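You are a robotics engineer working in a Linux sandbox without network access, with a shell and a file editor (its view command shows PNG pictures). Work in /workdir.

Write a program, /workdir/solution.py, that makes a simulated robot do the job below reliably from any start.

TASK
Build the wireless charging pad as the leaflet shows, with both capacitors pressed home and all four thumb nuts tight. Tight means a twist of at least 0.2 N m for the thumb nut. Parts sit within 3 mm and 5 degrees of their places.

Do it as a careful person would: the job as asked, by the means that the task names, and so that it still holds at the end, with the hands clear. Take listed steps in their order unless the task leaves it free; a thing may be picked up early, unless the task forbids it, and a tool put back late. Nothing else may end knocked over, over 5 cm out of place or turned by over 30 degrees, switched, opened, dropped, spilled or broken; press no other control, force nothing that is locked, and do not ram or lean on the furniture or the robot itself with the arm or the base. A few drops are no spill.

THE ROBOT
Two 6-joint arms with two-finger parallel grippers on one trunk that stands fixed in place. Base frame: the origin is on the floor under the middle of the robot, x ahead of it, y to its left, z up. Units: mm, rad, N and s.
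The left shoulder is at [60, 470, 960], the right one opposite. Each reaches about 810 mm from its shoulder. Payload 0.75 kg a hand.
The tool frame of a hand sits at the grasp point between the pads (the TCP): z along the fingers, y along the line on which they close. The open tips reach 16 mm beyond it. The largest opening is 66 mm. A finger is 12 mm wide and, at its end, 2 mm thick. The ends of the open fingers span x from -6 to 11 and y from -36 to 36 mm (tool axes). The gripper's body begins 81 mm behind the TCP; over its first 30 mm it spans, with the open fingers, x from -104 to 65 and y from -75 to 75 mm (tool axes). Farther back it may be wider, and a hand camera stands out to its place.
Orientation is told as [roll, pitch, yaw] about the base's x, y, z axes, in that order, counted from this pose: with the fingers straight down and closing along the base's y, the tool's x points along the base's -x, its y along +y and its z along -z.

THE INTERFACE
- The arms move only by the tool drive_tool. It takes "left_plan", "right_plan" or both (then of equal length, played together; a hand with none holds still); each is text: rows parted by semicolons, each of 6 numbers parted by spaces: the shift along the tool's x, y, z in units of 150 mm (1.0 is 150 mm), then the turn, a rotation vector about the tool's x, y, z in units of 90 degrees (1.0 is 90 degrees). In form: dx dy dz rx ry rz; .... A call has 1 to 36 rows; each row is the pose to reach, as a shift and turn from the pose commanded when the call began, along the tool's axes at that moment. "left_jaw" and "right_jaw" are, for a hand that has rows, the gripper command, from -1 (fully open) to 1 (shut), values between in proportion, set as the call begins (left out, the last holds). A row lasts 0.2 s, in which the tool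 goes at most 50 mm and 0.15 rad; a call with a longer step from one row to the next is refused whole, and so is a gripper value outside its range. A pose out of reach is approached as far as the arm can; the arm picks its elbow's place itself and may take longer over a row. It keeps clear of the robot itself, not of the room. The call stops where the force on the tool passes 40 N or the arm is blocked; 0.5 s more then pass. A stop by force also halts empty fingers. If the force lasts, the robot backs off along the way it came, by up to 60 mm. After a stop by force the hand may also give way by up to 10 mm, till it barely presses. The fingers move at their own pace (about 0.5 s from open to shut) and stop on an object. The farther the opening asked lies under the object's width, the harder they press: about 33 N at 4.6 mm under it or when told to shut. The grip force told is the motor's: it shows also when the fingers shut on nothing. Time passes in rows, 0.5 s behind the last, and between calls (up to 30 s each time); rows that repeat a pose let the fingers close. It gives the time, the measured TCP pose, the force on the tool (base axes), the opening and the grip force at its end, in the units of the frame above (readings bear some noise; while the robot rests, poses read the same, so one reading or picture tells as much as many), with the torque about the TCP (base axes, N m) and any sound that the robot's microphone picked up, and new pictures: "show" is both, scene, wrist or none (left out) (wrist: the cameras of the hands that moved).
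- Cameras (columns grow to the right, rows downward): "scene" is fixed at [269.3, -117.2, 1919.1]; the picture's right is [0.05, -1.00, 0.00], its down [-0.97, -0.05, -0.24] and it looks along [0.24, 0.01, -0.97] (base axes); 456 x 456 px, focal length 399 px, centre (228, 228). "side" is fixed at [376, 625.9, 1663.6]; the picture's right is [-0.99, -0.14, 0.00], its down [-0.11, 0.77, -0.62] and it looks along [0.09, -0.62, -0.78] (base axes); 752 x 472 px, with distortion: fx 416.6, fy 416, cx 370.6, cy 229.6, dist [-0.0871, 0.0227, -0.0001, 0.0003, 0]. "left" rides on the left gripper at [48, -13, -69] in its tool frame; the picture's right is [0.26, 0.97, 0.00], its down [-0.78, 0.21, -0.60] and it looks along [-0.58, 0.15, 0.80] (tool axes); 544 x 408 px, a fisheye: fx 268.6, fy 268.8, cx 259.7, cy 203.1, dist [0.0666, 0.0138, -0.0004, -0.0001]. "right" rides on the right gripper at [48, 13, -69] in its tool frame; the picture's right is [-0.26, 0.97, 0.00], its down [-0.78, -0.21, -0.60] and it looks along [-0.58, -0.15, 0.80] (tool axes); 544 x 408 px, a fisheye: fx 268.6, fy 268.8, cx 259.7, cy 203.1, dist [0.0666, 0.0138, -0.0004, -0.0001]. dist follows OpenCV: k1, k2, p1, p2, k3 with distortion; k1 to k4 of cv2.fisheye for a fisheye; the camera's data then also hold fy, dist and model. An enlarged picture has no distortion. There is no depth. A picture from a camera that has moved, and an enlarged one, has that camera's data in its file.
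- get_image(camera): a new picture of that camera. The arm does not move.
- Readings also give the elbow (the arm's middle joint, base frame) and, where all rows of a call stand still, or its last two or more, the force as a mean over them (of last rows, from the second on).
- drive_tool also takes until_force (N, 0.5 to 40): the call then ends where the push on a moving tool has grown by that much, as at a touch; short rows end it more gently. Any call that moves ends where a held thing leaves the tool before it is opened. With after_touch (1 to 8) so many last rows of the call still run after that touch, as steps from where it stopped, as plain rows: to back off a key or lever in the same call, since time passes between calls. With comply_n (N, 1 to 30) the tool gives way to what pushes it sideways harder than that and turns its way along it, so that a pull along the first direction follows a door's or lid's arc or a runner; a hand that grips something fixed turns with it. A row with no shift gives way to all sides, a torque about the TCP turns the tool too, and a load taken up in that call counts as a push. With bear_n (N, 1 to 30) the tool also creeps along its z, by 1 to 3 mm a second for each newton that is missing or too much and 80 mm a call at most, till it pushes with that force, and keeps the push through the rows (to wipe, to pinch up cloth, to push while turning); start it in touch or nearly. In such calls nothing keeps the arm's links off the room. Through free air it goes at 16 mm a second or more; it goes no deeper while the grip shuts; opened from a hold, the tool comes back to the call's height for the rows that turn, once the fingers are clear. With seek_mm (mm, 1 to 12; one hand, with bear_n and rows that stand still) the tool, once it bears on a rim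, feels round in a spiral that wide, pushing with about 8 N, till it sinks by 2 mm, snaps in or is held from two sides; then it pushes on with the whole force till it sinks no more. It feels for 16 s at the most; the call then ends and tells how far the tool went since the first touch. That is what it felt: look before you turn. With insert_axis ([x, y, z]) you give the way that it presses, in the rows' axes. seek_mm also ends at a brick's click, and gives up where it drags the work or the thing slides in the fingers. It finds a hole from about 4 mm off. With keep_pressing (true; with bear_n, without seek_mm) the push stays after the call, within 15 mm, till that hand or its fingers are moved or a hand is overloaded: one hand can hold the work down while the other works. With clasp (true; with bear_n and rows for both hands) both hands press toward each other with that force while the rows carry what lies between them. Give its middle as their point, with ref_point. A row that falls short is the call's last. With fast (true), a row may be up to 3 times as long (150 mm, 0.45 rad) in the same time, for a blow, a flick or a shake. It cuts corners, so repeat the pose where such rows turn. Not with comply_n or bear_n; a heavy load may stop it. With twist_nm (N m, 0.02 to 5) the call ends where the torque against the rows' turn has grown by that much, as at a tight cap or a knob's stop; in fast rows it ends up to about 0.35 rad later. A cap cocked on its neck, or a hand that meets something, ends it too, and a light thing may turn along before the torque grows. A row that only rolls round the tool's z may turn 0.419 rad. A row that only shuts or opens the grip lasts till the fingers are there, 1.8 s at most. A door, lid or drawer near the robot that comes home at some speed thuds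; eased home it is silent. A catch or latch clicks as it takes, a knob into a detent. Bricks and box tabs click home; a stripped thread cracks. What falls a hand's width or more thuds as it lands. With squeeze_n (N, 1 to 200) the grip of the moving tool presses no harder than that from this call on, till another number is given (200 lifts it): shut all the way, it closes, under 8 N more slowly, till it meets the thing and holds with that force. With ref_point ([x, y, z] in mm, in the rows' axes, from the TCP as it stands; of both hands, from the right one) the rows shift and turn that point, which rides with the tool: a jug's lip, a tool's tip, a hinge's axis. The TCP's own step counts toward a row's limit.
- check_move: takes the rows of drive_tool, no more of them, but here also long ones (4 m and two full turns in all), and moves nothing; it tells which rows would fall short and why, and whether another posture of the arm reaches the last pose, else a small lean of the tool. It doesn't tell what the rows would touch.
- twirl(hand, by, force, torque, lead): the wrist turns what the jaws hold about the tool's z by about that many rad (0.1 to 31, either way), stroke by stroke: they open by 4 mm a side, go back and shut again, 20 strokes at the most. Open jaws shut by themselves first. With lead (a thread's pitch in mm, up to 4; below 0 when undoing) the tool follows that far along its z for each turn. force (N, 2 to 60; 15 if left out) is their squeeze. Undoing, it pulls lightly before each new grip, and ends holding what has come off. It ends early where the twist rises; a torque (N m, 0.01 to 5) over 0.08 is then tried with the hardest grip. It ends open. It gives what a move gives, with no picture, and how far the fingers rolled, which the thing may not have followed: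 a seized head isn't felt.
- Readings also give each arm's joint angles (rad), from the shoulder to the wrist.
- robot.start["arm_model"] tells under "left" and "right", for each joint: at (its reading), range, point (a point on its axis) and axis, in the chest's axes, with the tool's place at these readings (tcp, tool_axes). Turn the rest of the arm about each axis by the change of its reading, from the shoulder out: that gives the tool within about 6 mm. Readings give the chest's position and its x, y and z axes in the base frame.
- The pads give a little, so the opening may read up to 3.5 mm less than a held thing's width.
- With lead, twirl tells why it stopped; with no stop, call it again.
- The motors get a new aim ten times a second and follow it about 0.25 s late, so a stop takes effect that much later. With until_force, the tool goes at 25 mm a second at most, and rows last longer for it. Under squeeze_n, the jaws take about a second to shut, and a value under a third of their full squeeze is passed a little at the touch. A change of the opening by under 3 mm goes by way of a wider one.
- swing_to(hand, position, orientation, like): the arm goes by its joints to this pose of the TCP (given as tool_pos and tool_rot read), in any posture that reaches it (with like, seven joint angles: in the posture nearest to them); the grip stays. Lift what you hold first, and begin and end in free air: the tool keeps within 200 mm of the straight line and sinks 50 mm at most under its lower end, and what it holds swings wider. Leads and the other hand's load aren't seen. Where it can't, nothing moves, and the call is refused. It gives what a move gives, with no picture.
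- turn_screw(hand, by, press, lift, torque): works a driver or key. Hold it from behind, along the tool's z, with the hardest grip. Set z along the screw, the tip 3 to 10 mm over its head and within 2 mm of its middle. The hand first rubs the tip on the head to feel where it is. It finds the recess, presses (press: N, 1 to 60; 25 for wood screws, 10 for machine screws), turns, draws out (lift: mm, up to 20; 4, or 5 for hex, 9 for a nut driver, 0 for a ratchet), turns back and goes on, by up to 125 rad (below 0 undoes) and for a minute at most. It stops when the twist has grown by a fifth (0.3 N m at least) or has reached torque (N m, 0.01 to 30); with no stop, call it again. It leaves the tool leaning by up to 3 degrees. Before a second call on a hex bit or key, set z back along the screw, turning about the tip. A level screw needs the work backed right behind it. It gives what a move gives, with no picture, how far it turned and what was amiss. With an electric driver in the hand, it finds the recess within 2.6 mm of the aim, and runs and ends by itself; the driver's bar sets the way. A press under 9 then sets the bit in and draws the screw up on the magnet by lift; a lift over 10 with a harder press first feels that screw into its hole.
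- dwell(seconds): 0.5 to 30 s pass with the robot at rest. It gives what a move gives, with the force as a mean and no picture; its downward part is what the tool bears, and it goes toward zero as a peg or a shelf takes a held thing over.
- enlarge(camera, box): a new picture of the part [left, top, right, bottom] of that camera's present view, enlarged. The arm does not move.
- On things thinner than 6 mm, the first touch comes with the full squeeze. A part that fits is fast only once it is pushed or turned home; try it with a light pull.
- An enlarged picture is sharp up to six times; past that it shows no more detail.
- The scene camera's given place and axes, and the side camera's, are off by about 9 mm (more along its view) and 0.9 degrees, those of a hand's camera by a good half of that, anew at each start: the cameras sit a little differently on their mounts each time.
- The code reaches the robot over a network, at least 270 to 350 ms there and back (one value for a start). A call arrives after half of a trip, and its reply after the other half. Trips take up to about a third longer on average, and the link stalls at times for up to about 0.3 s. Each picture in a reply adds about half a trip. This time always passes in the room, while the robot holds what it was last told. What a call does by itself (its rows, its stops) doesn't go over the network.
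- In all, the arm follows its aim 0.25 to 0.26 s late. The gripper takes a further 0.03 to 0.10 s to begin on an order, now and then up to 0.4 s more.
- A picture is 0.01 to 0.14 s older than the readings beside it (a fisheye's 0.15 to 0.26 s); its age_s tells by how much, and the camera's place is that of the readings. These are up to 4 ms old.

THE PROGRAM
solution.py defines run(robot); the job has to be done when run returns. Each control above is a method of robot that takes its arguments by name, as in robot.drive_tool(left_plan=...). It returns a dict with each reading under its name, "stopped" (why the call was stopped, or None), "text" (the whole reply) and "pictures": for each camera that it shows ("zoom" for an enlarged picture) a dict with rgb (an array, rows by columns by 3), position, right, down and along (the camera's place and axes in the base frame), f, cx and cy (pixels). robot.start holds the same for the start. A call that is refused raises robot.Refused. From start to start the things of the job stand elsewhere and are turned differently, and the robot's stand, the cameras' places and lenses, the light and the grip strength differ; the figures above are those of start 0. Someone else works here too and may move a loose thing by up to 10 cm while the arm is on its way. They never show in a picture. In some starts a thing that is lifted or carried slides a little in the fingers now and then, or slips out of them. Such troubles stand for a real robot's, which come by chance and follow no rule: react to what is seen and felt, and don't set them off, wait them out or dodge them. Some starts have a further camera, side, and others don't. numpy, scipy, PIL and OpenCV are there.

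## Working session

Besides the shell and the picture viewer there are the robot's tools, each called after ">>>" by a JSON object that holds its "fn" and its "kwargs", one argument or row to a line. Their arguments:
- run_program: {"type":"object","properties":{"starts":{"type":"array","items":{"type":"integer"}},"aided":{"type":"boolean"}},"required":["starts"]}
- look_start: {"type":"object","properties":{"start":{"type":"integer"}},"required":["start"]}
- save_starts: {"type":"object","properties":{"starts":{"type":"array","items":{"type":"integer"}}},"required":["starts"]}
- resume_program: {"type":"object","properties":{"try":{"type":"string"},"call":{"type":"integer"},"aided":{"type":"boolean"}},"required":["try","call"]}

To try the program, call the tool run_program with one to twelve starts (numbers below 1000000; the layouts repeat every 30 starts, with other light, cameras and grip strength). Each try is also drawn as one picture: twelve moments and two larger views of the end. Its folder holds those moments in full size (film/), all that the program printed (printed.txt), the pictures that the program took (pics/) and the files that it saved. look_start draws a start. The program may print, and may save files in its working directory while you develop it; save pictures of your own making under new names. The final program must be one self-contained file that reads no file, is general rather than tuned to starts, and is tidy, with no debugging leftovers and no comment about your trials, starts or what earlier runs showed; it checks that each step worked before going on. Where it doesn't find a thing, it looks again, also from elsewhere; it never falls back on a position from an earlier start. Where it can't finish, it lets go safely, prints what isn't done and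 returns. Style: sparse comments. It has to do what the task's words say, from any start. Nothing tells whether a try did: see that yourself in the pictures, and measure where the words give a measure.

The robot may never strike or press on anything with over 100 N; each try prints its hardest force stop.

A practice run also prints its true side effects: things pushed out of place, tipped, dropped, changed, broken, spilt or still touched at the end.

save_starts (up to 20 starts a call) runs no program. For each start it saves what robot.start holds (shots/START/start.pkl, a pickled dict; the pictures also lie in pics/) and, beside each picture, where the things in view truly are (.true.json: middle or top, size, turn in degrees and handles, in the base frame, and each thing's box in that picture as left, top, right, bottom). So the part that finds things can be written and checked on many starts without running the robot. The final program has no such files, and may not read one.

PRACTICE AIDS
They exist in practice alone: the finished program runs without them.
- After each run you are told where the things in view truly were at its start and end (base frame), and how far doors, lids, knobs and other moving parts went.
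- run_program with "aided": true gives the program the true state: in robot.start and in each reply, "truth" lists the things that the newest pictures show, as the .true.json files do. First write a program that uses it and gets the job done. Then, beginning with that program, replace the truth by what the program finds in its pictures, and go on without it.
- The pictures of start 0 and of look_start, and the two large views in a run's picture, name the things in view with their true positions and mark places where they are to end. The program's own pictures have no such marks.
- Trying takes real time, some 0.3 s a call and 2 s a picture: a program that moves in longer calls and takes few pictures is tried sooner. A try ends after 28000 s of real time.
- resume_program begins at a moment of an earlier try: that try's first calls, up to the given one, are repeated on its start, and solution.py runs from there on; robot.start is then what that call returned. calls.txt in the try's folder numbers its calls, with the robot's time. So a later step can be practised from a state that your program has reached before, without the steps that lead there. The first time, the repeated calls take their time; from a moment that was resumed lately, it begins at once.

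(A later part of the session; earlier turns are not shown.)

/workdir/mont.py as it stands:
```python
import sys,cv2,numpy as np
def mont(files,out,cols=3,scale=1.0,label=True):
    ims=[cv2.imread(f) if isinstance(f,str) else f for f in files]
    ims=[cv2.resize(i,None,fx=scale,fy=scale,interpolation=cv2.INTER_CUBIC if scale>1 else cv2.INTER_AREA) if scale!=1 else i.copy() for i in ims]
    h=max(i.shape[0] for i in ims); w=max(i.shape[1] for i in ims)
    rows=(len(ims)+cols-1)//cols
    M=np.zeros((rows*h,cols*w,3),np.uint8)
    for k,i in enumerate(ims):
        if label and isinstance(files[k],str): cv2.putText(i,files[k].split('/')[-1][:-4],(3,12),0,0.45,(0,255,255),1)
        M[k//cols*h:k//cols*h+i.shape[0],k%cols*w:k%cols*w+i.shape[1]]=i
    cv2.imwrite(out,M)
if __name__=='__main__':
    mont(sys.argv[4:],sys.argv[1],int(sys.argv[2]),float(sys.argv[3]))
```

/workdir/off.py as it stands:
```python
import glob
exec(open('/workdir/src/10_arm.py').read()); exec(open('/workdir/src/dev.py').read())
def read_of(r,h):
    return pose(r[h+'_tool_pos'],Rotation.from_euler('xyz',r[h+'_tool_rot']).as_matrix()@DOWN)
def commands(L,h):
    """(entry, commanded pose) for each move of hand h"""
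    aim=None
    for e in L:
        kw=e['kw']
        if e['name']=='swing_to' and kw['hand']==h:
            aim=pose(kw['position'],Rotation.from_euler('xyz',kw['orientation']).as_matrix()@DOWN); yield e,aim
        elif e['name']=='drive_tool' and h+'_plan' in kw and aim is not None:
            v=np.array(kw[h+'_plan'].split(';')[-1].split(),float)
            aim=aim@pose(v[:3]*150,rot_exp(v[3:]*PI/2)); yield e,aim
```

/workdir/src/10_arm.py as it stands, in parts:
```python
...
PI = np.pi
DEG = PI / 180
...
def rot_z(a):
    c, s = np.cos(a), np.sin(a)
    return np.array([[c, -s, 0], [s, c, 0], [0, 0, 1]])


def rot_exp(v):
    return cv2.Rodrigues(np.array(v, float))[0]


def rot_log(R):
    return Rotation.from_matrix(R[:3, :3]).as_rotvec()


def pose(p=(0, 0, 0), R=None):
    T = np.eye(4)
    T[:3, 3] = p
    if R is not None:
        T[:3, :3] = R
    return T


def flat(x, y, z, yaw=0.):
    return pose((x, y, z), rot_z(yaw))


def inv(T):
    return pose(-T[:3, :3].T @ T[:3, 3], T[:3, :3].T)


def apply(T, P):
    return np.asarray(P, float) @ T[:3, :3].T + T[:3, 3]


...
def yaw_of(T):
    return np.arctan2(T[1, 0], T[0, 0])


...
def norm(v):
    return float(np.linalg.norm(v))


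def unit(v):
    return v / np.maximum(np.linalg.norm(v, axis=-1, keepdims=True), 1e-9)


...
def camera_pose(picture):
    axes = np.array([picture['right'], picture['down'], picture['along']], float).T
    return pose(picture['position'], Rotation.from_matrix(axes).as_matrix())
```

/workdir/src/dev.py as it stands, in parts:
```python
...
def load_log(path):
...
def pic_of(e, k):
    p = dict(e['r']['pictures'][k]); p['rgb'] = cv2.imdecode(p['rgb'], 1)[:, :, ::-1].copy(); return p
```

View /workdir/v/a.png

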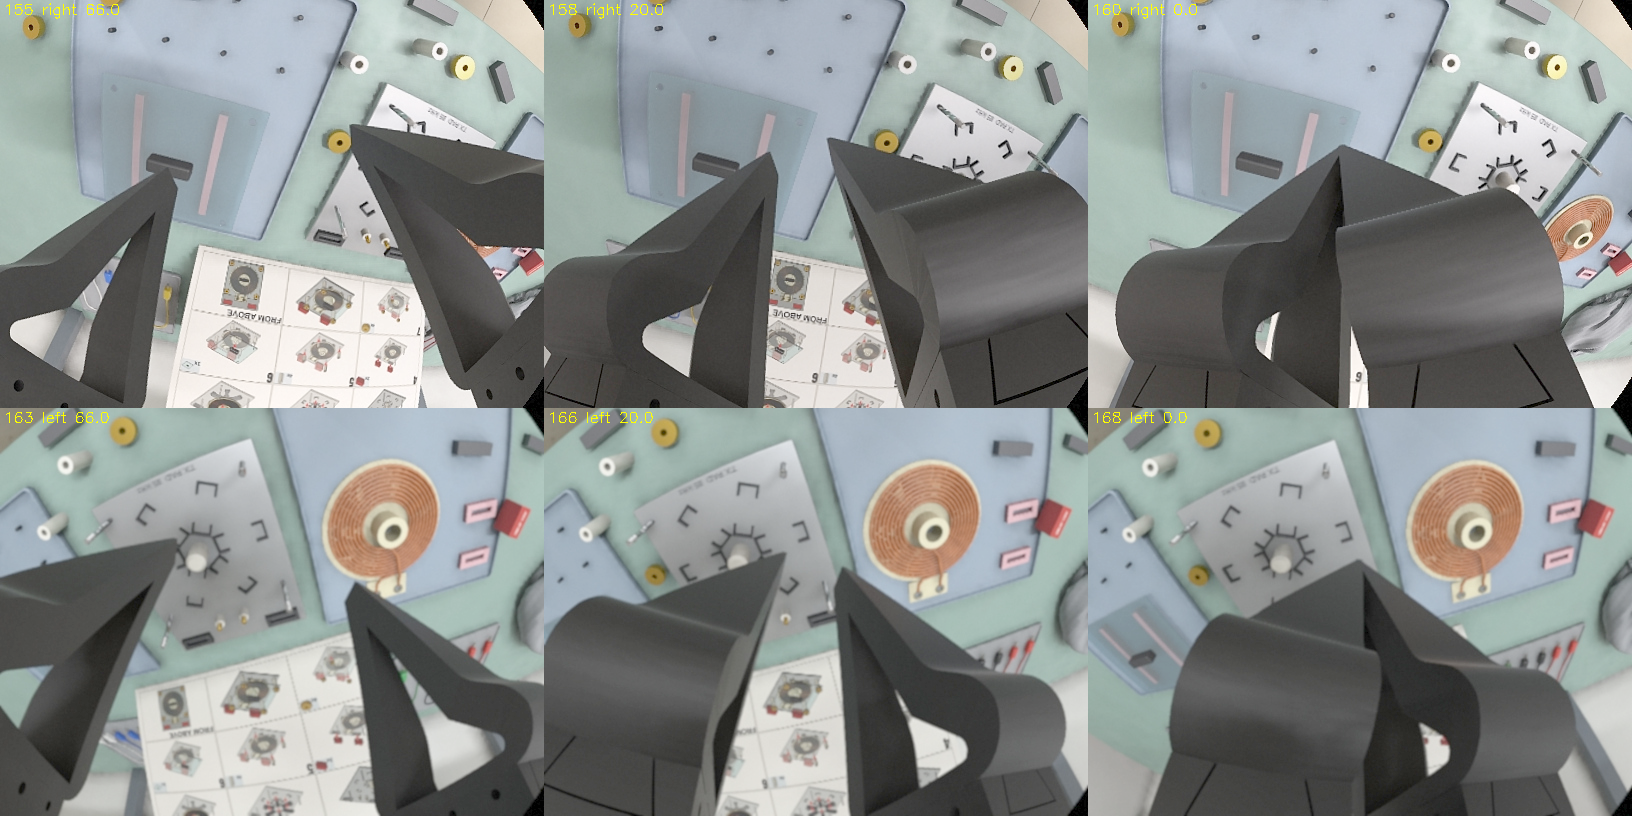

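View /workdir/v/b.png

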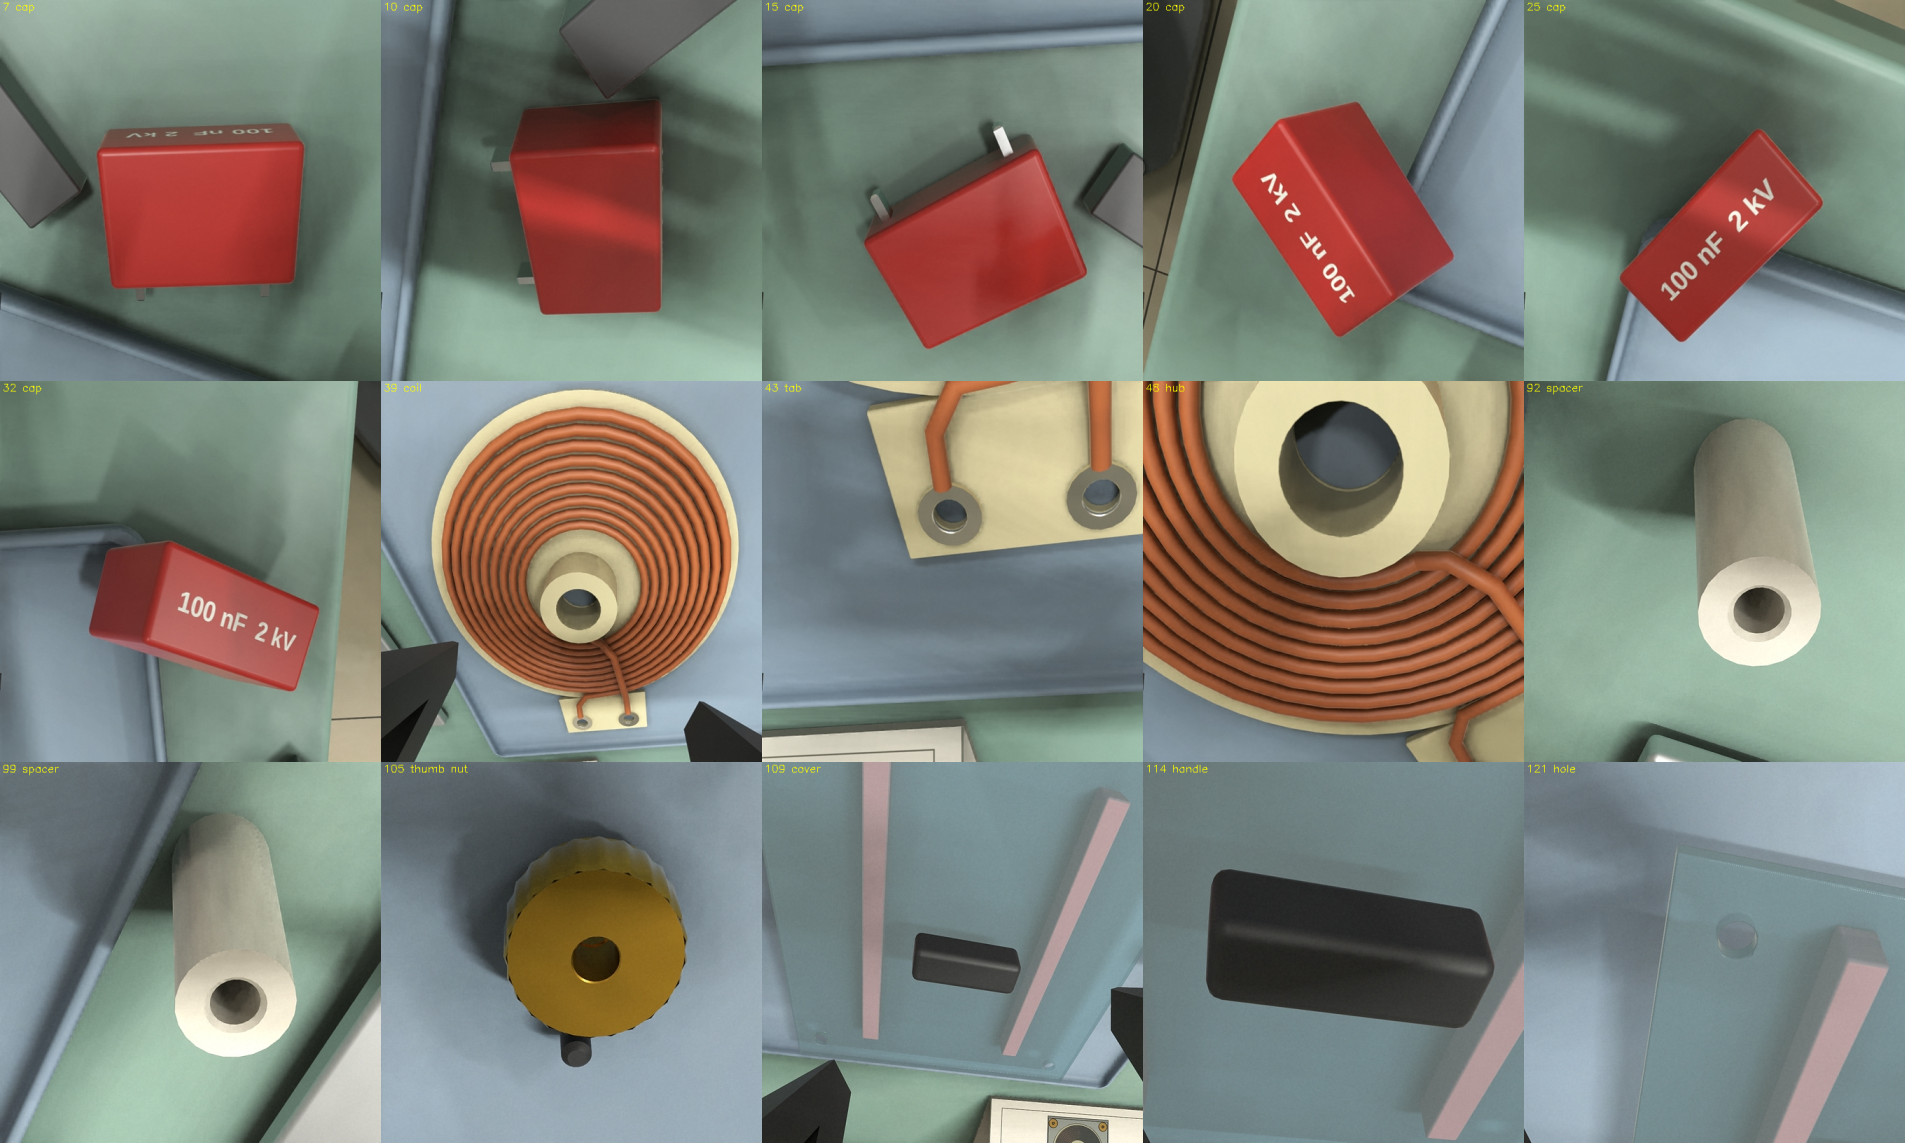

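```bash
cd /workdir; cat > src/20_sight.py <<'EOF'


# ---------------------------------------------------------------- shapes

# Colour as the cameras show it, and how much its brightness varies.
LOOKS = {
    'ground': ((130, 160, 160), .3), 'plate': ((150, 150, 148), .5), 'black': ((35, 35, 35), .4),
    'ferrite': ((85, 83, 83), .35), 'white': ((235, 228, 212), .25), 'steel': ((165, 168, 165), .6),
    'gold': ((170, 120, 25), .4), 'red': ((185, 50, 45), .3), 'beige': ((222, 208, 155), .25),
    'copper': ((170, 90, 50), .3), 'hole': ((65, 62, 55), .4), 'eyelet': ((125, 122, 110), .3),
    'finger': ((48, 48, 47), .4), 'tint': ((105, 145, 150), .1), 'unknown': ((1, 1, 1), 99.)}
LOOK_INDEX = {name: k for k, name in enumerate(LOOKS)}
OPPONENT = np.array([[1 / 3, 1 / 3, 1 / 3], [1, -1, 0], [0, -1, 1]], np.float32)
LOOK_TONE = np.log(np.array([v[0] for v in LOOKS.values()]) + 12.) @ OPPONENT.T
LOOK_SPREAD = np.array([v[1] for v in LOOKS.values()])


def block(look, x, y, z, top=None):
    """A box between the given bounds; top gives other bounds in x and y for its upper face."""
    def ring(x, y, z):
        return [[x[0], y[0], z], [x[1], y[0], z], [x[1], y[1], z], [x[0], y[1], z]]
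    return look, np.array([ring(x, y, z[0]), ring(*(top or (x, y)), z[1])], float)


def rod(look, x, y, *levels, sides=20):
    """A round, convex solid through the given (radius, height) levels."""
    a = (np.arange(sides) + .5) * 2 * PI / sides
    grow = 2 / (1 + np.cos(PI / sides))
    return look, np.array([np.c_[x + grow * r * np.cos(a), y + grow * r * np.sin(a), np.full(sides, z)] for r, z in levels])


def disc(look, x, y, radius, z, sides=16):
    return rod(look, x, y, (radius, z - .01), (radius, z + .01), sides=sides)


def placed(T, solids):
    return [(look, apply(T, rings)) for look, rings in solids]


class Shape:
    """Convex solids, each a stack of rings, with sample points along their edges."""

    def __init__(self, solids, spacing=2.):
        self.solids = solids
        self.corners = np.vstack([rings.reshape(-1, 3) for _, rings in solids])
        self.planes, self.balls, edges, first = [], [], [], 0
        for index, (_, rings) in enumerate(solids):
            k, n = rings.shape[:2]
            after, middle = np.roll(rings, -1, 1), rings.mean((0, 1))
            sides = np.cross(after[1:] - rings[:-1], rings[1:] - after[:-1]).reshape(-1, 3)
            ends = np.cross(rings - middle, after - middle).sum(1)[[0, -1]]
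            on = np.vstack([(rings[:-1] + after[1:]).reshape(-1, 3) / 2, rings[[0, -1]].mean(1)])
            normals = unit(np.vstack([sides, ends]))
            normals *= np.sign(((on - middle) * normals).sum(1))[:, None]
            self.planes.append((normals, (normals * on).sum(1)))
            self.balls.append(np.r_[middle, np.linalg.norm(rings - middle, axis=2).max()])
            corner = first + np.arange(k * n).reshape(k, n)
            face = np.vstack([np.full(n, (k - 1) * n), np.arange((k - 1) * n).reshape(k - 1, n), np.full(n, (k - 1) * n + 1)])
            a, b = np.r_[corner.ravel(), corner[:-1].ravel()], np.r_[np.roll(corner, -1, 1).ravel(), corner[1:].ravel()]
            left, right = np.r_[face[:-1].ravel(), face[1:-1].ravel()], np.r_[face[1:].ravel(), np.roll(face[1:-1], 1, 1).ravel()]
            edges.append(np.c_[a, b, np.full(len(a), index), normals[left], normals[right]])
            first += k * n
        edges, self.balls = np.vstack(edges), np.array(self.balls)
        self.looks = np.array([LOOK_INDEX[look] for look, _ in solids])
        ends = edges[:, :2].astype(int)
        length = np.linalg.norm(np.diff(self.corners[ends], axis=1)[:, 0], axis=1)
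        count = np.where(length > .3, np.ceil(length / spacing / np.maximum(1, length / 60)), 0).astype(int)
        which = np.repeat(np.arange(len(edges)), count)
        self.ends, self.share = ends[which], np.concatenate([(np.arange(c) + .5) / c for c in count if c])[:, None]
        a, b = self.corners[self.ends[:, 0]], self.corners[self.ends[:, 1]]
        self.points, self.tangents = a + (b - a) * self.share, unit(b - a)
        self.owner, self.faces = edges[which, 2].astype(int), edges[which, 3:].reshape(-1, 2, 3)

    def hit(self, eye, rays):
        """For each ray from the eye: the distance to the first solid, its index and its normal there."""
        depth, solid, normal = np.full(len(rays), np.inf), np.full(len(rays), -1), np.zeros((len(rays), 3))
        to = self.balls[:, :3] - eye
        near = (to ** 2).sum(1)[:, None] - np.maximum(to @ rays.T, 0) ** 2 < self.balls[:, 3:] ** 2
        for index in np.flatnonzero(near.any(1)):
            normals, offsets = self.planes[index]
            some = np.flatnonzero(near[index])
            slope = rays[some] @ normals.T
            t = (offsets - normals @ eye) / np.where(slope == 0, 1e-12, slope)
            entries = np.where(slope < 0, t, -np.inf)
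            entry = entries.max(1)
            good = (entry < np.where(slope < 0, np.inf, t).min(1)) & (entry > 0) & (entry < depth[some])
            depth[some[good]], solid[some[good]] = entry[good], index
            normal[some[good]] = normals[entries[good].argmax(1)]
        return depth, solid, normal


# ---------------------------------------------------------------- pictures

class View:
    """A picture, the camera's pose, and the shapes (with their poses) that may hide things in it."""

    def __init__(self, picture, camera, others=()):
        self.rgb = cv2.GaussianBlur(picture['rgb'].astype(np.float32), (0, 0), .6)
        self.camera, self.others = camera, list(others)
        self.focal = np.array([picture['f'], picture.get('fy', picture['f'])], float)
        self.centre = np.array([picture['cx'], picture['cy']], float)
        self.fisheye = picture.get('model') == 'fisheye'
        self.dist = np.r_[np.array(picture.get('dist') or [0.])[::-1], 1.]
        self.size = np.array(self.rgb.shape[1::-1])

    @property
    def eye(self):
        return self.camera[:3, 3]

    def project(self, points):
        P = (points - self.eye) @ self.camera[:3, :3]
        r = np.hypot(P[..., 0], P[..., 1]) + 1e-9
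        angle = np.minimum(np.arctan2(r, P[..., 2]), 1.5)
        out = angle * np.polyval(self.dist, angle ** 2) if self.fisheye else np.tan(angle)
        return P[..., :2] * (out / r)[..., None] * self.focal + self.centre

    def rays(self, pixels):
        p = (np.asarray(pixels, float) - self.centre) / self.focal
        r = np.hypot(p[..., 0], p[..., 1]) + 1e-9
        angles = np.linspace(0, 1.5, 400)
        angle = np.interp(r, angles * np.polyval(self.dist, angles ** 2), angles) if self.fisheye else np.arctan(r)
        return np.concatenate([p * (np.sin(angle) / r)[..., None], np.cos(angle)[..., None]], -1) @ self.camera[:3, :3].T

    def ground(self, pixels, z):
        rays = self.rays(pixels)
        return self.eye + rays * ((z - self.eye[2]) / np.minimum(rays[..., 2], -.05))[..., None]

    def inside(self, pixels, margin=3):
        return ((pixels > margin) & (pixels < self.size - 1 - margin)).all(-1) & (np.linalg.norm((pixels - self.centre) / self.focal, axis=-1) < 1.12)

    def sample(self, pixels, image=None):
        return cv2.remap(self.rgb if image is None else image, pixels.astype(np.float32), None, cv2.INTER_LINEAR, borderMode=cv2.BORDER_REPLICATE)

    def cast(self, rays, shapes):
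        """For each ray: which of the shapes it meets first, the solid, the distance, its look and how far that faces up."""
        n = len(rays)
        which, solid, depth = np.full(n, -1), np.full(n, -1), np.full(n, np.inf)
        look, facing = np.full(n, LOOK_INDEX['ground']), np.ones(n)
        for k, (shape, T) in enumerate(shapes):
            d, s, normal = shape.hit(apply(inv(T), self.eye), rays @ T[:3, :3])
            first = d < depth
            which[first], solid[first], depth[first] = k, s[first], d[first]
            look[first], facing[first] = shape.looks[s[first]], normal[first] @ T[2, :3]
        return which, solid, depth, look, facing


class Outline:
    """The edges of a shape that a view should show, and the change of colour across each."""

    def __init__(self, view, shape, T, limit=700):
        self.view, self.shape = view, shape
        sight = unit(shape.points - apply(inv(T), view.eye))
        front = np.einsum('nfk,nk->nf', shape.faces, sight) < 0
        crease = front.all(1) & ((shape.faces[:, 0] * shape.faces[:, 1]).sum(1) < .8)
        across = np.cross(shape.tangents, sight)
        some = np.flatnonzero((crease | (front[:, 0] != front[:, 1])) & (np.linalg.norm(across, axis=1) > .15))
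        some = some[view.inside(view.project(apply(T, shape.points[some])))]
        points, across = apply(T, shape.points[some]), unit(across[some]) @ T[:3, :3].T
        distance = np.linalg.norm(points - view.eye, axis=1)
        offsets = np.array([-1, 1, -3, 3])[:, None, None] * across * (distance[:, None] * .8 / view.focal[0])
        rays = unit(points + offsets - view.eye).reshape(-1, 3)
        which, solid, depth, look, facing = (v.reshape(4, -1) for v in view.cast(rays, [(shape, T)] + view.others))
        seen = ((which[:2] == 0) & (solid[:2] == shape.owner[some])).any(0) & (depth[:2] > distance * .93).all(0)
        seen &= ~((which > 0) & (depth < distance * .97)).any(0)
        change = LOOK_TONE[look[1]] - LOOK_TONE[look[0]]
        change[:, 0] += .35 * (np.maximum(facing[1], 0) - np.maximum(facing[0], 0))
        spread = np.where(look[0] == look[1], .22, np.hypot(LOOK_SPREAD[look[0]], LOOK_SPREAD[look[1]]))
        spread = np.c_[spread, np.full((len(some), 2), .09)]
        plain = (look[0] != look[1]) | (LOOK_TONE[look[0], 0] > 4.3)
        seen &= plain & (spread[:, 0] < 9) & (np.linalg.norm(change / spread, axis=1) > 1.2)
        keep = np.flatnonzero(seen)
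        keep = keep[np.unique(np.linspace(0, len(keep) - 1, min(len(keep), limit)).astype(int))] if len(keep) else keep
        self.index, self.change, self.spread = some[keep], change[keep], spread[keep]
        self.points, self.across = shape.points[self.index], across[keep] @ T[:3, :3]
        self.tangents = shape.tangents[self.index]

    def __len__(self):
        return len(self.index)

    def search(self, T, reach):
        """Looks across each edge for the step in colour that suits it best."""
        view, points = self.view, apply(T, self.points)
        pixels = view.project(points)
        along = unit(view.project(points + .1 * self.tangents @ T[:3, :3].T) - pixels)
        normal = along[:, ::-1] * (1, -1)
        normal *= np.sign(((view.project(points + .1 * self.across @ T[:3, :3].T) - pixels) * normal).sum(1))[:, None]
        steps = np.arange(-np.ceil(reach) - 2.5, np.ceil(reach) + 2.6, .5)
        line = pixels[:, None] + steps[:, None] * normal[:, None]
        colour = sum(view.sample(line + k * along[:, None]) for k in (-1, 0, 1)) / 3
        slope = np.linalg.norm(colour[:, 2:] - colour[:, :-2], axis=2)
        before, here, after = slope[:, 2:-4], slope[:, 3:-3], slope[:, 4:-2]
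        tone = np.log(colour + 12) @ OPPONENT.T
        found = (tone[:, 7:-1] - tone[:, 1:-7]) / self.spread[:, None]
        wanted = self.change / self.spread
        size = np.linalg.norm(wanted, axis=1)[:, None]
        match = np.einsum('nsk,nk->ns', found, wanted) / size
        merit = np.clip(match / (.5 * size), 0, 1) * (match / (np.linalg.norm(found, axis=2) + 1e-6)) ** 2
        merit *= (here >= before) & (here > after) & (here > 3)
        best = (merit * (1 + .2 * here / (here.max(1, keepdims=True) + 1)) / (1 + (steps[4:-4] / reach) ** 2)).argmax(1)
        pick = np.arange(len(best)), best
        fine = .25 * (after - before)[pick] / np.maximum((2 * here - before - after)[pick], 1e-6)
        self.normal, self.merit = normal, np.where(merit[pick] > .2, merit[pick], 0)
        self.found = pixels + normal * (steps[4:-4][best] + np.clip(fine, -.25, .25))[:, None]

    def errors(self, T):
        """Each edge's distance from what was found, and its slope by a shift and a turn of the shape."""
        points = apply(T, self.points)
        pixels = self.view.project(points + .05 * np.vstack([np.zeros(3), np.eye(3)])[:, None])
        slope = ((pixels[1:] - pixels[0]) * self.normal).sum(2).T / .05
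        return ((self.found - pixels[0]) * self.normal).sum(1), np.c_[slope, np.cross(points - T[:3, 3], slope)]


def nudged(T, step):
    return pose(T[:3, 3] + step[:3], rot_exp(step[3:]) @ T[:3, :3])


def difference(T, start):
    return np.r_[T[:3, 3] - start[:3, 3], rot_log(T @ inv(start))]


def belief(*spreads):
    """The weight of a guess at a pose that is good to the given shifts and turns."""
    return np.diag(1 / np.array(spreads, float) ** 2)


class Fit:
    """A shape's pose that suits the edges in some views; support is the share of them that was found."""

    def __init__(self, views, shape, guess, prior, reach=8., start=None):
        T = guess if start is None else start
        self.pose, self.support, self.count, self.weight, self.outlines = T, 0., 0, prior, []
        for reaches in ([reach, reach * .7, reach * .45], [3., 2., 2.]):
            outlines = [o for o in (Outline(view, shape, T) for view in views) if len(o)]
            if sum(map(len, outlines)) < 8:
                return
            for width in np.maximum(reaches, 2.):
                for outline in outlines:
                    outline.search(T, width)
                merit = np.concatenate([o.merit for o in outlines])
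                for _ in range(3):
                    error, slope = (np.concatenate(v) for v in zip(*(o.errors(T) for o in outlines)))
                    trust = merit / (1 + (error / (.3 * width)) ** 2) ** 2
                    trust /= (1 + len(error) / 100) * (width / 4) ** 2
                    weight = slope.T @ (slope * trust[:, None]) + prior
                    T = nudged(T, np.linalg.solve(weight, slope.T @ (trust * error) - prior @ difference(T, guess)))
        self.pose, self.weight, self.outlines, self.count = T, weight, outlines, len(error)
        self.support = float(np.mean((merit > 0) * np.exp(-(error / 1.2) ** 2)))
EOF
cat > geo.py <<'EOF'
exec(open('/workdir/off.py').read()); exec(open('/workdir/src/20_sight.py').read())
from mont import mont
def draw(view, items, scale=2, gamma=.75):
    im=np.clip(view.rgb,0,255); im=(255*(im/255.)**gamma).astype(np.uint8)[:,:,::-1]
    im=cv2.resize(im,None,fx=scale,fy=scale,interpolation=cv2.INTER_CUBIC)
    for o,T in items:
        if not len(o): continue
        if not hasattr(o,'found'): o.search(T,2.)
        px=view.project(apply(T,o.points)); e,_=o.errors(T)
        for p,m,x in zip(px,o.merit,e):
            c=(0,255,0) if m>0 and abs(x)<.8 else (0,200,255) if m>0 else (255,0,255)
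            cv2.circle(im,tuple(np.round(((p+.5)*scale-.5)*8).astype(int)),6,c,-1,cv2.LINE_AA,3)
    return im
def wire(im,view,solids,T,scale=2,col=(0,255,255)):
    for _,r in solids:
        for a,b in ((r,np.roll(r,-1,1)),(r[:-1],r[1:])):
            for p,q in zip(a.reshape(-1,3),b.reshape(-1,3)):
                px=view.project(apply(T,np.linspace(p,q,12)))
                cv2.polylines(im,[np.round(((px+.5)*scale-.5)*8).astype(np.int32)],False,col,1,cv2.LINE_AA,3)
    return im
EOF
cat > t.py <<'EOF'
exec(open('/workdir/geo.py').read())
L=load_log('runs/008_start5/log.pkl')
for e in L[:9]:
    for k,p in e['r']['pictures'].items(): print(e['n'],k,{a:b for a,b in p.items() if a!='rgb'})
print(L[0]['r']['truth'])
print(L[0]['r']['arm_model']['left'])
EOF
python3 t.py
```

```text
0 scene {'position': array([ 611. , -187.4, 1867. ]), 'right': array([0.74, 0.67, 0.  ]), 'down': array([ 0.64, -0.71, -0.3 ]), 'along': array([-0.2 ,  0.22, -0.95]), 'f': 420.9, 'cx': 228.0, 'cy': 228.0, 'age_s': 0.02}
0 right {'position': array([ 323. , -179.6, 1047.4]), 'right': array([ 0.25,  0.97, -0.02]), 'down': array([ 0.79, -0.19,  0.59]), 'along': array([ 0.57, -0.16, -0.81]), 'f': 268.6, 'cx': 259.7, 'cy': 203.1, 'fy': 268.8, 'dist': array([ 0.07,  0.01, -0.  , -0.  ]), 'model': 'fisheye', 'age_s': 0.194}
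0 left {'position': array([ 284.4,  110.3, 1081.5]), 'right': array([-0.25,  0.97,  0.02]), 'down': array([0.78, 0.19, 0.59]), 'along': array([ 0.57,  0.16, -0.81]), 'f': 268.6, 'cx': 259.7, 'cy': 203.1, 'fy': 268.8, 'dist': array([ 0.07,  0.01, -0.  , -0.  ]), 'model': 'fisheye', 'age_s': 0.191}
0 side {'position': array([ 107.5, -789. , 1455.5]), 'right': array([ 0.93, -0.37,  0.  ]), 'down': array([-0.24, -0.61, -0.75]), 'along': array([ 0.28,  0.7 , -0.66]), 'f': 493.6, 'cx': 370.6, 'cy': 229.6, 'fy': 492.9, 'dist': array([-0.09,  0.02, -0.  ,  0.  ,  0.  ]), 'model': 'radial', 'age_s': 0.024}
6 left {'position': array([432.5, 464. , 893.9]), 'right': array([ 0.94,  0.33, -0.  ]), 'down': array([ 0.27, -0.76,  0.59]), 'along': array([ 0.19, -0.56, -0.8 ]), 'f': 268.6, 'cx': 259.7, 'cy': 203.1, 'fy': 268.8, 'dist': array([ 0.07,  0.01, -0.  , -0.  ]), 'model': 'fisheye', 'age_s': 0.211}
7 zoom {'position': array([432.6, 464. , 894. ]), 'right': array([ 0.94,  0.33, -0.  ]), 'down': array([ 0.27, -0.76,  0.59]), 'along': array([ 0.19, -0.56, -0.8 ]), 'f': 895.8, 'cx': 270.6, 'cy': 637.8, 'age_s': 0.193}
[{'name': 'pad base', 'centre': [542.0, -2.0, 774.0], 'size': [180.0, 228.0, 67.0], 'yaw': -86.0, 'tilt': 0, 'foot_top_z': [740.0, 807.0]}, {'name': 'ferrite bar', 'centre': [517.0, 336.0, 751.0], 'size': [50.0, 15.0, 12.0], 'yaw': -52.0, 'tilt': 0, 'foot_top_z': [745.0, 757.0]}, {'name': 'ferrite bar', 'centre': [415.0, 283.0, 751.0], 'size': [50.0, 15.0, 12.0], 'yaw': -167.0, 'tilt': 0, 'foot_top_z': [745.0, 757.0]}, {'name': 'ferrite bar', 'centre': [607.0, 425.0, 746.0], 'size': [50.0, 15.0, 12.0], 'yaw': 10.0, 'tilt': 0, 'foot_top_z': [740.0, 752.0]}, {'name': 'ferrite bar', 'centre': [395.0, 429.0, 746.0], 'size': [50.0, 15.0, 12.0], 'yaw': 146.0, 'tilt': 0, 'foot_top_z':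 [740.0, 752.0]}, {'name': 'ferrite bar', 'centre': [379.0, 32.0, 746.0], 'size': [50.0, 15.0, 12.0], 'yaw': -53.0, 'tilt': 0, 'foot_top_z': [740.0, 752.0]}, {'name': 'ferrite bar', 'centre': [354.0, 210.0, 746.0], 'size': [50.0, 15.0, 12.0], 'yaw': 43.0, 'tilt': 0, 'foot_top_z': [740.0, 752.0]}, {'name': 'copper coil', 'centre': [581.0, 210.0, 757.0], 'size': [148.0, 180.0, 24.0], 'yaw': -90.0, 'tilt': 0, 'foot_top_z': [745.0, 769.0]}, {'name': 'clear cover', 'centre': [591.0, -275.0, 770.0], 'size': [176.0, 168.0, 22.0], 'yaw': -90.0, 'tilt': 0, 'foot_top_z': [759.0, 781.0]}, {'name': 'spacer', 'centre': [382.0, -106.0, 760.0], 'size': [16.0, 16.0, 40.0], 'yaw': -156.0, 'tilt': 0, 'foot_top_z': [740.0, 780.0]}, {'name': 'spacer', 'centre': [465.0, -128.0, 760.0], 'size': [16.0, 16.0, 40.0], 'yaw': 33.0, 'tilt': 0, 'foot_top_z': [740.0, 780.0]}, {'name': 'spacer', 'centre': [435.0, -505.0, 760.0], 'size': [16.0, 16.0, 40.0], 'yaw': -129.0, 'tilt': 0, 'foot_top_z': [740.0, 780.0]}, {'name': 'spacer', 'centre': [570.0, -154.0, 765.0], 'size': [16.0, 16.0, 40.0], 'yaw': 129.0, 'tilt': 0, 'foot_top_z': [745.0, 785.0]}, {'name': 'film capacitor', 'centre': [447.0, 425.0, 750.0], 'size': [42.0, 20.0, 36.0], 'yaw': -156.0, 'tilt': 90, 'foot_top_z': [740.0, 760.0]}, {'name': 'film capacitor', 'centre': [369.0, 139.0, 762.0], 'size': [42.0, 20.0, 36.0], 'yaw': 150.0, 'tilt': 33, 'foot_top_z': [735.0, 789.0]}, {'name': 'thumb nut', 'centre': [447.0, -311.0, 752.0], 'size': [25.0, 25.0, 14.0], 'yaw': 116.0, 'tilt': 0, 'foot_top_z': [745.0, 759.0]}]
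{'at': [0.906, 0.29915, 0.0, 1.33465, 0.00052, 1.53135, 0.90042], 'range': [[-3.05433, 3.05433], [-1.81514, 1.22173], [0.0, 0.0], [0.03491, 3.10669], [-3.05433, 3.05433], [-1.8326, 2.19911], [-3.05433, 3.05433]], 'point': [[60.0, 470.0, -48.0], [60.0, 470.0, 0.0], [60.0, 470.0, 0.0], [149.6, 355.6, 269.1], [272.8, 198.6, 256.6], [334.3, 120.0, 250.3], [332.8, 121.9, 145.6]], 'axis': [[0.0, 0.0, -1.0], [0.787, 0.6169, 0.0], [0.0, 0.0, 0.0], [0.787, 0.6169, 0.0], [-0.6157, 0.7855, 0.0629], [0.787, 0.6169, -0.0005], [0.0149, -0.0182, 0.9997]], 'slides': [False, False, False, False, False, False, False], 'tcp': [331.5, 123.6, 50.6], 'tool_axes': [[-0.9999, 0.0047, 0.0141], [0.0049, 0.9998, 0.0181], [-0.0141, 0.0182, -0.9997]]}
```

```bash
cd /workdir; sed -i 's/self.dist = np.r_\[np.array(picture.get(.dist.) or \[0.\])\[::-1\], 1.\]/self.dist = np.r_[np.array(picture["dist"] if self.fisheye else [0.])[::-1], 1.]/' src/20_sight.py; sed -i "s/picture\[\"dist\"\]/picture['dist']/" src/20_sight.py; grep -n "self.dist =" src/20_sight.py
cat > g1.py <<'EOF'
exec(open('/workdir/geo.py').read())
G0=dict(zp=6,x0=-94,x1=134,y=90,rin=22.5,rout=73.5,hw=8,t=2.5,leg=10,h=6,ch=1.2,rp=9.5,hp=34,cp=2,sx=72,sy=76,rs=3,hs=67,tx=94,ty=16,rt=6,ht=18,rg=2.5,hg=29,kx=116,ky=59,ka=8,kb=21,kh=16)
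def base_solids(G):
    g=type('G',(),G); z=g.zp
    S=[block('plate',(g.x0,g.x1),(-g.y,g.y),(0,z))]
    for k in range(6):
        U=[]
        for r,s in ((g.rin,-1),(g.rout,1)):
            x=sorted((r,r+s*g.t)); w=(-g.hw-g.t,g.hw+g.t)
            U.append(block('black',x,w,(z,z+g.h),(sorted((r+s*g.ch,r+s*g.t)),w)))
            x=sorted((r+s*g.t,r-s*g.leg))
            for m in (-1,1):
                U.append(block('black',x,sorted((m*g.hw,m*(g.hw+g.t))),(z,z+g.h),(x,sorted((m*(g.hw+g.ch),m*(g.hw+g.t))))))
        S+=placed(flat(0,0,0,PI/6+k*PI/3),U)
    S.append(rod('white',0,0,(g.rp,z),(g.rp,g.hp-g.cp),(g.rp-g.cp,g.hp)))
    for m in (-1,1):
        for n in (-1,1): S.append(rod('steel',n*g.sx,m*g.sy,(g.rs,z),(g.rs,g.hs-1.5),(g.rs-1.2,g.hs),sides=12))
        S.append(rod('white',g.tx,m*g.ty,(g.rt,z),(g.rt,g.ht),sides=16))
        S.append(rod('gold',g.tx,m*g.ty,(g.rg,g.ht),(g.rg,g.hg-1),(g.rg-1,g.hg),sides=12))
        S.append(block('black',(g.kx-g.ka,g.kx+g.ka),(m*g.ky-g.kb,m*g.ky+g.kb),(z,g.kh)))
    return S
BASE=Shape(base_solids(G0))
def finger_mask(view):
    m=np.ones(view.rgb.shape[:2],np.uint8)
    if view.fisheye:
        g=view.rgb.max(2)<95
        g=cv2.morphologyEx(g.astype(np.uint8),cv2.MORPH_OPEN,np.ones((13,13)))
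        n,lab=cv2.connectedComponents(g)
        for p in ((250,5),(330,5),(380,400),(400,480),(200,30)):
            if lab[p]: m[lab==lab[p]]=0
        m=cv2.erode(m,np.ones((17,17)))
    return m
def find_base(view,centre,half=170,yaws=np.arange(0,360,4)*DEG,res=2.):
    xs=np.arange(-half-140,half+140,res); X,Y=np.meshgrid(centre[0]+xs,centre[1]+xs)
    px=view.project(np.dstack([X,Y,np.full(X.shape,749.)]))
    ok=view.inside(px)&(view.sample(px,finger_mask(view))>0)
    grey=view.sample(px).mean(2)
    dark=1-(grey+10)/(cv2.morphologyEx(grey,cv2.MORPH_CLOSE,np.ones((11,11)))+10)
    dark=np.clip((dark-.15)/.3,0,1)*ok
    D=(cv2.GaussianBlur(dark.astype(np.float32),(0,0),1.2)-cv2.GaussianBlur(dark.astype(np.float32),(0,0),5))*ok
    out=[]; n=int(140/res)
    for s in (.9,.95,1,1.05,1.1):
        for a in yaws:
            t=np.zeros((2*n+1,2*n+1),np.uint8)
            for look,r in BASE.solids:
                if look=='black': cv2.fillConvexPoly(t,np.round(((r[0]@rot_z(a).T)[:,:2]*s/res+n)*8).astype(np.int32),255,cv2.LINE_AA,3)
            R=cv2.matchTemplate(D,t.astype(np.float32)/t.sum(),cv2.TM_CCORR); _,v,_,(i,j)=cv2.minMaxLoc(R)
            p=np.array([X[j+n,i+n],Y[j+n,i+n],740.])
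            out.append((v,pose(view.eye+(p-view.eye)/s,rot_z(a))))
    out.sort(key=lambda o:-o[0]); return out
if __name__=='__main__':
    import time
    res={}
    for run in ('008_start5','008_start19'):
        L=load_log(f'runs/{run}/log.pkl'); b=L[0]['r']['truth'][0]; B=flat(*b['centre'][:2],740,(b['yaw']+90)*DEG)@flat(-20,0,0)
        ims=[]
        for i,e in enumerate(L):
            if e['name']=='get_image' and e['tag']=='base':
                h=e['kw']['camera']; p=pic_of(e,h); v=View(p,camera_pose(p)); t0=time.time()
                c=find_base(v,B[:2,3],40,yaw_of(B)+np.arange(-8,9,2)*DEG); t1=time.time()
                f=max((Fit([v],BASE,T,belief(15,15,15,.1,.1,.1),10) for _,T in c[:4]),key=lambda f:f.support)
                print(run,e['n'],h,'%.2f %.2f sup %.2f n %d'%(t1-t0,time.time()-t1,f.support,f.count),difference(f.pose,B)*[1,1,1,57,57,57])
                ims.append(draw(v,[(o,f.pose) for o in f.outlines],1)); res[run,e['n']]=f.pose
        mont(ims,f'v/{run}.png',4,1)
    pickle.dump(res,open('v/bp.pkl','wb'))
EOF
python3 g1.py
```

```text
103:        self.dist = np.r_[np.array(picture['dist'] if self.fisheye else [0.])[::-1], 1.]Traceback (most recent call last):
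  File "/workdir/g1.py", line 60, in <module>
    c=find_base(v,B[:2,3],40,yaw_of(B)+np.arange(-8,9,2)*DEG); t1=time.time()
  File "/workdir/g1.py", line 47, in find_base
    R=cv2.matchTemplate(D,t.astype(np.float32)/t.sum(),cv2.TM_CCORR); _,v,_,(i,j)=cv2.minMaxLoc(R)
cv2.error: OpenCV(4.12.0) /io/opencv/modules/imgproc/src/templmatch.cpp:1168: error: (-215:Assertion failed) (depth == CV_8U || depth == CV_32F) && type == _templ.type() && _img.dims() <= 2 in function 'matchTemplate'
```

View /workdir/v/008_start5.png

```text
The path /workdir/v/008_start5.png does not exist. Please provide a valid path.
```

```bash
cd /workdir; sed -i 's/t.astype(np.float32)\/t.sum()/(t\/t.sum()).astype(np.float32)/' g1.py; python3 g1.py
```

```text
008_start5 50 left 0.08 0.17 sup 0.60 n 700 [ 3.41  0.87 -0.01  1.86 -1.08 -2.84]
008_start5 55 left 0.08 0.20 sup 0.53 n 700 [ 1.02 -3.42 -2.18  1.44 -0.92 -3.24]
008_start5 62 left 0.07 0.14 sup 0.59 n 700 [-2.29  2.05 -4.82  1.16 -0.1  -3.05]
008_start5 69 left 0.07 0.10 sup 0.47 n 510 [ 1.8   4.53 -0.9   2.7  -2.5  -2.17]
008_start5 76 left 0.07 0.12 sup 0.46 n 574 [-1.66  5.53 -3.1   3.   -2.3  -2.65]
008_start5 83 left 0.08 0.19 sup 0.59 n 700 [ 4.2  -0.45  0.22  1.5  -0.83 -2.88]
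008_start5 127 right 0.07 0.15 sup 0.61 n 700 [-13.03   2.48   4.98   1.45   1.43  -1.6 ]
008_start5 132 right 0.07 0.17 sup 0.57 n 700 [-10.47   3.64   4.15   1.63   1.08  -2.07]
008_start5 136 right 0.08 0.18 sup 0.46 n 700 [-10.71   2.59  13.02   1.2    0.83  -2.31]
008_start5 143 right 0.07 0.09 sup 0.45 n 459 [-12.76   3.26   5.35   1.22   0.09  -2.26]
008_start5 150 right 0.08 0.10 sup 0.37 n 482 [-10.42   3.52   8.     1.5   -0.54  -2.08]
008_start19 56 left 0.08 0.17 sup 0.58 n 700 [-4.48  2.28  5.08 -2.26  2.76  4.93]
008_start19 60 left 0.08 0.17 sup 0.50 n 700 [ 0.15  5.11  3.79 -2.06  2.58  5.23]
008_start19 67 left 0.07 0.15 sup 0.44 n 700 [-0.38 -5.39 15.34 -2.77  1.41  4.9 ]
008_start19 73 left 0.08 0.11 sup 0.44 n 535 [-5.03 -2.67  9.98 -2.72  1.61  4.99]
008_start19 80 left 0.08 0.13 sup 0.38 n 581 [ 0.41 -4.2  13.7  -3.12  0.87  4.86]
008_start19 87 left 0.09 0.18 sup 0.57 n 700 [-5.77  4.34  2.53 -2.1   2.72  4.83]
008_start19 127 right 0.08 0.16 sup 0.59 n 700 [-8.37  3.71  5.48  1.82  1.12 -2.69]
008_start19 134 right 0.08 0.17 sup 0.58 n 700 [-3.04  2.95  5.04  2.01  0.6  -2.98]
008_start19 141 right 0.08 0.16 sup 0.49 n 700 [-4.36  8.55  9.97  2.49  0.85 -2.64]
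008_start19 148 right 0.08 0.11 sup 0.46 n 523 [-9.53  7.71  7.8   2.35 -0.04 -2.83]
008_start19 152 right 0.08 0.13 sup 0.44 n 607 [-5.73  8.19 10.24  2.15 -0.34 -2.75]
```

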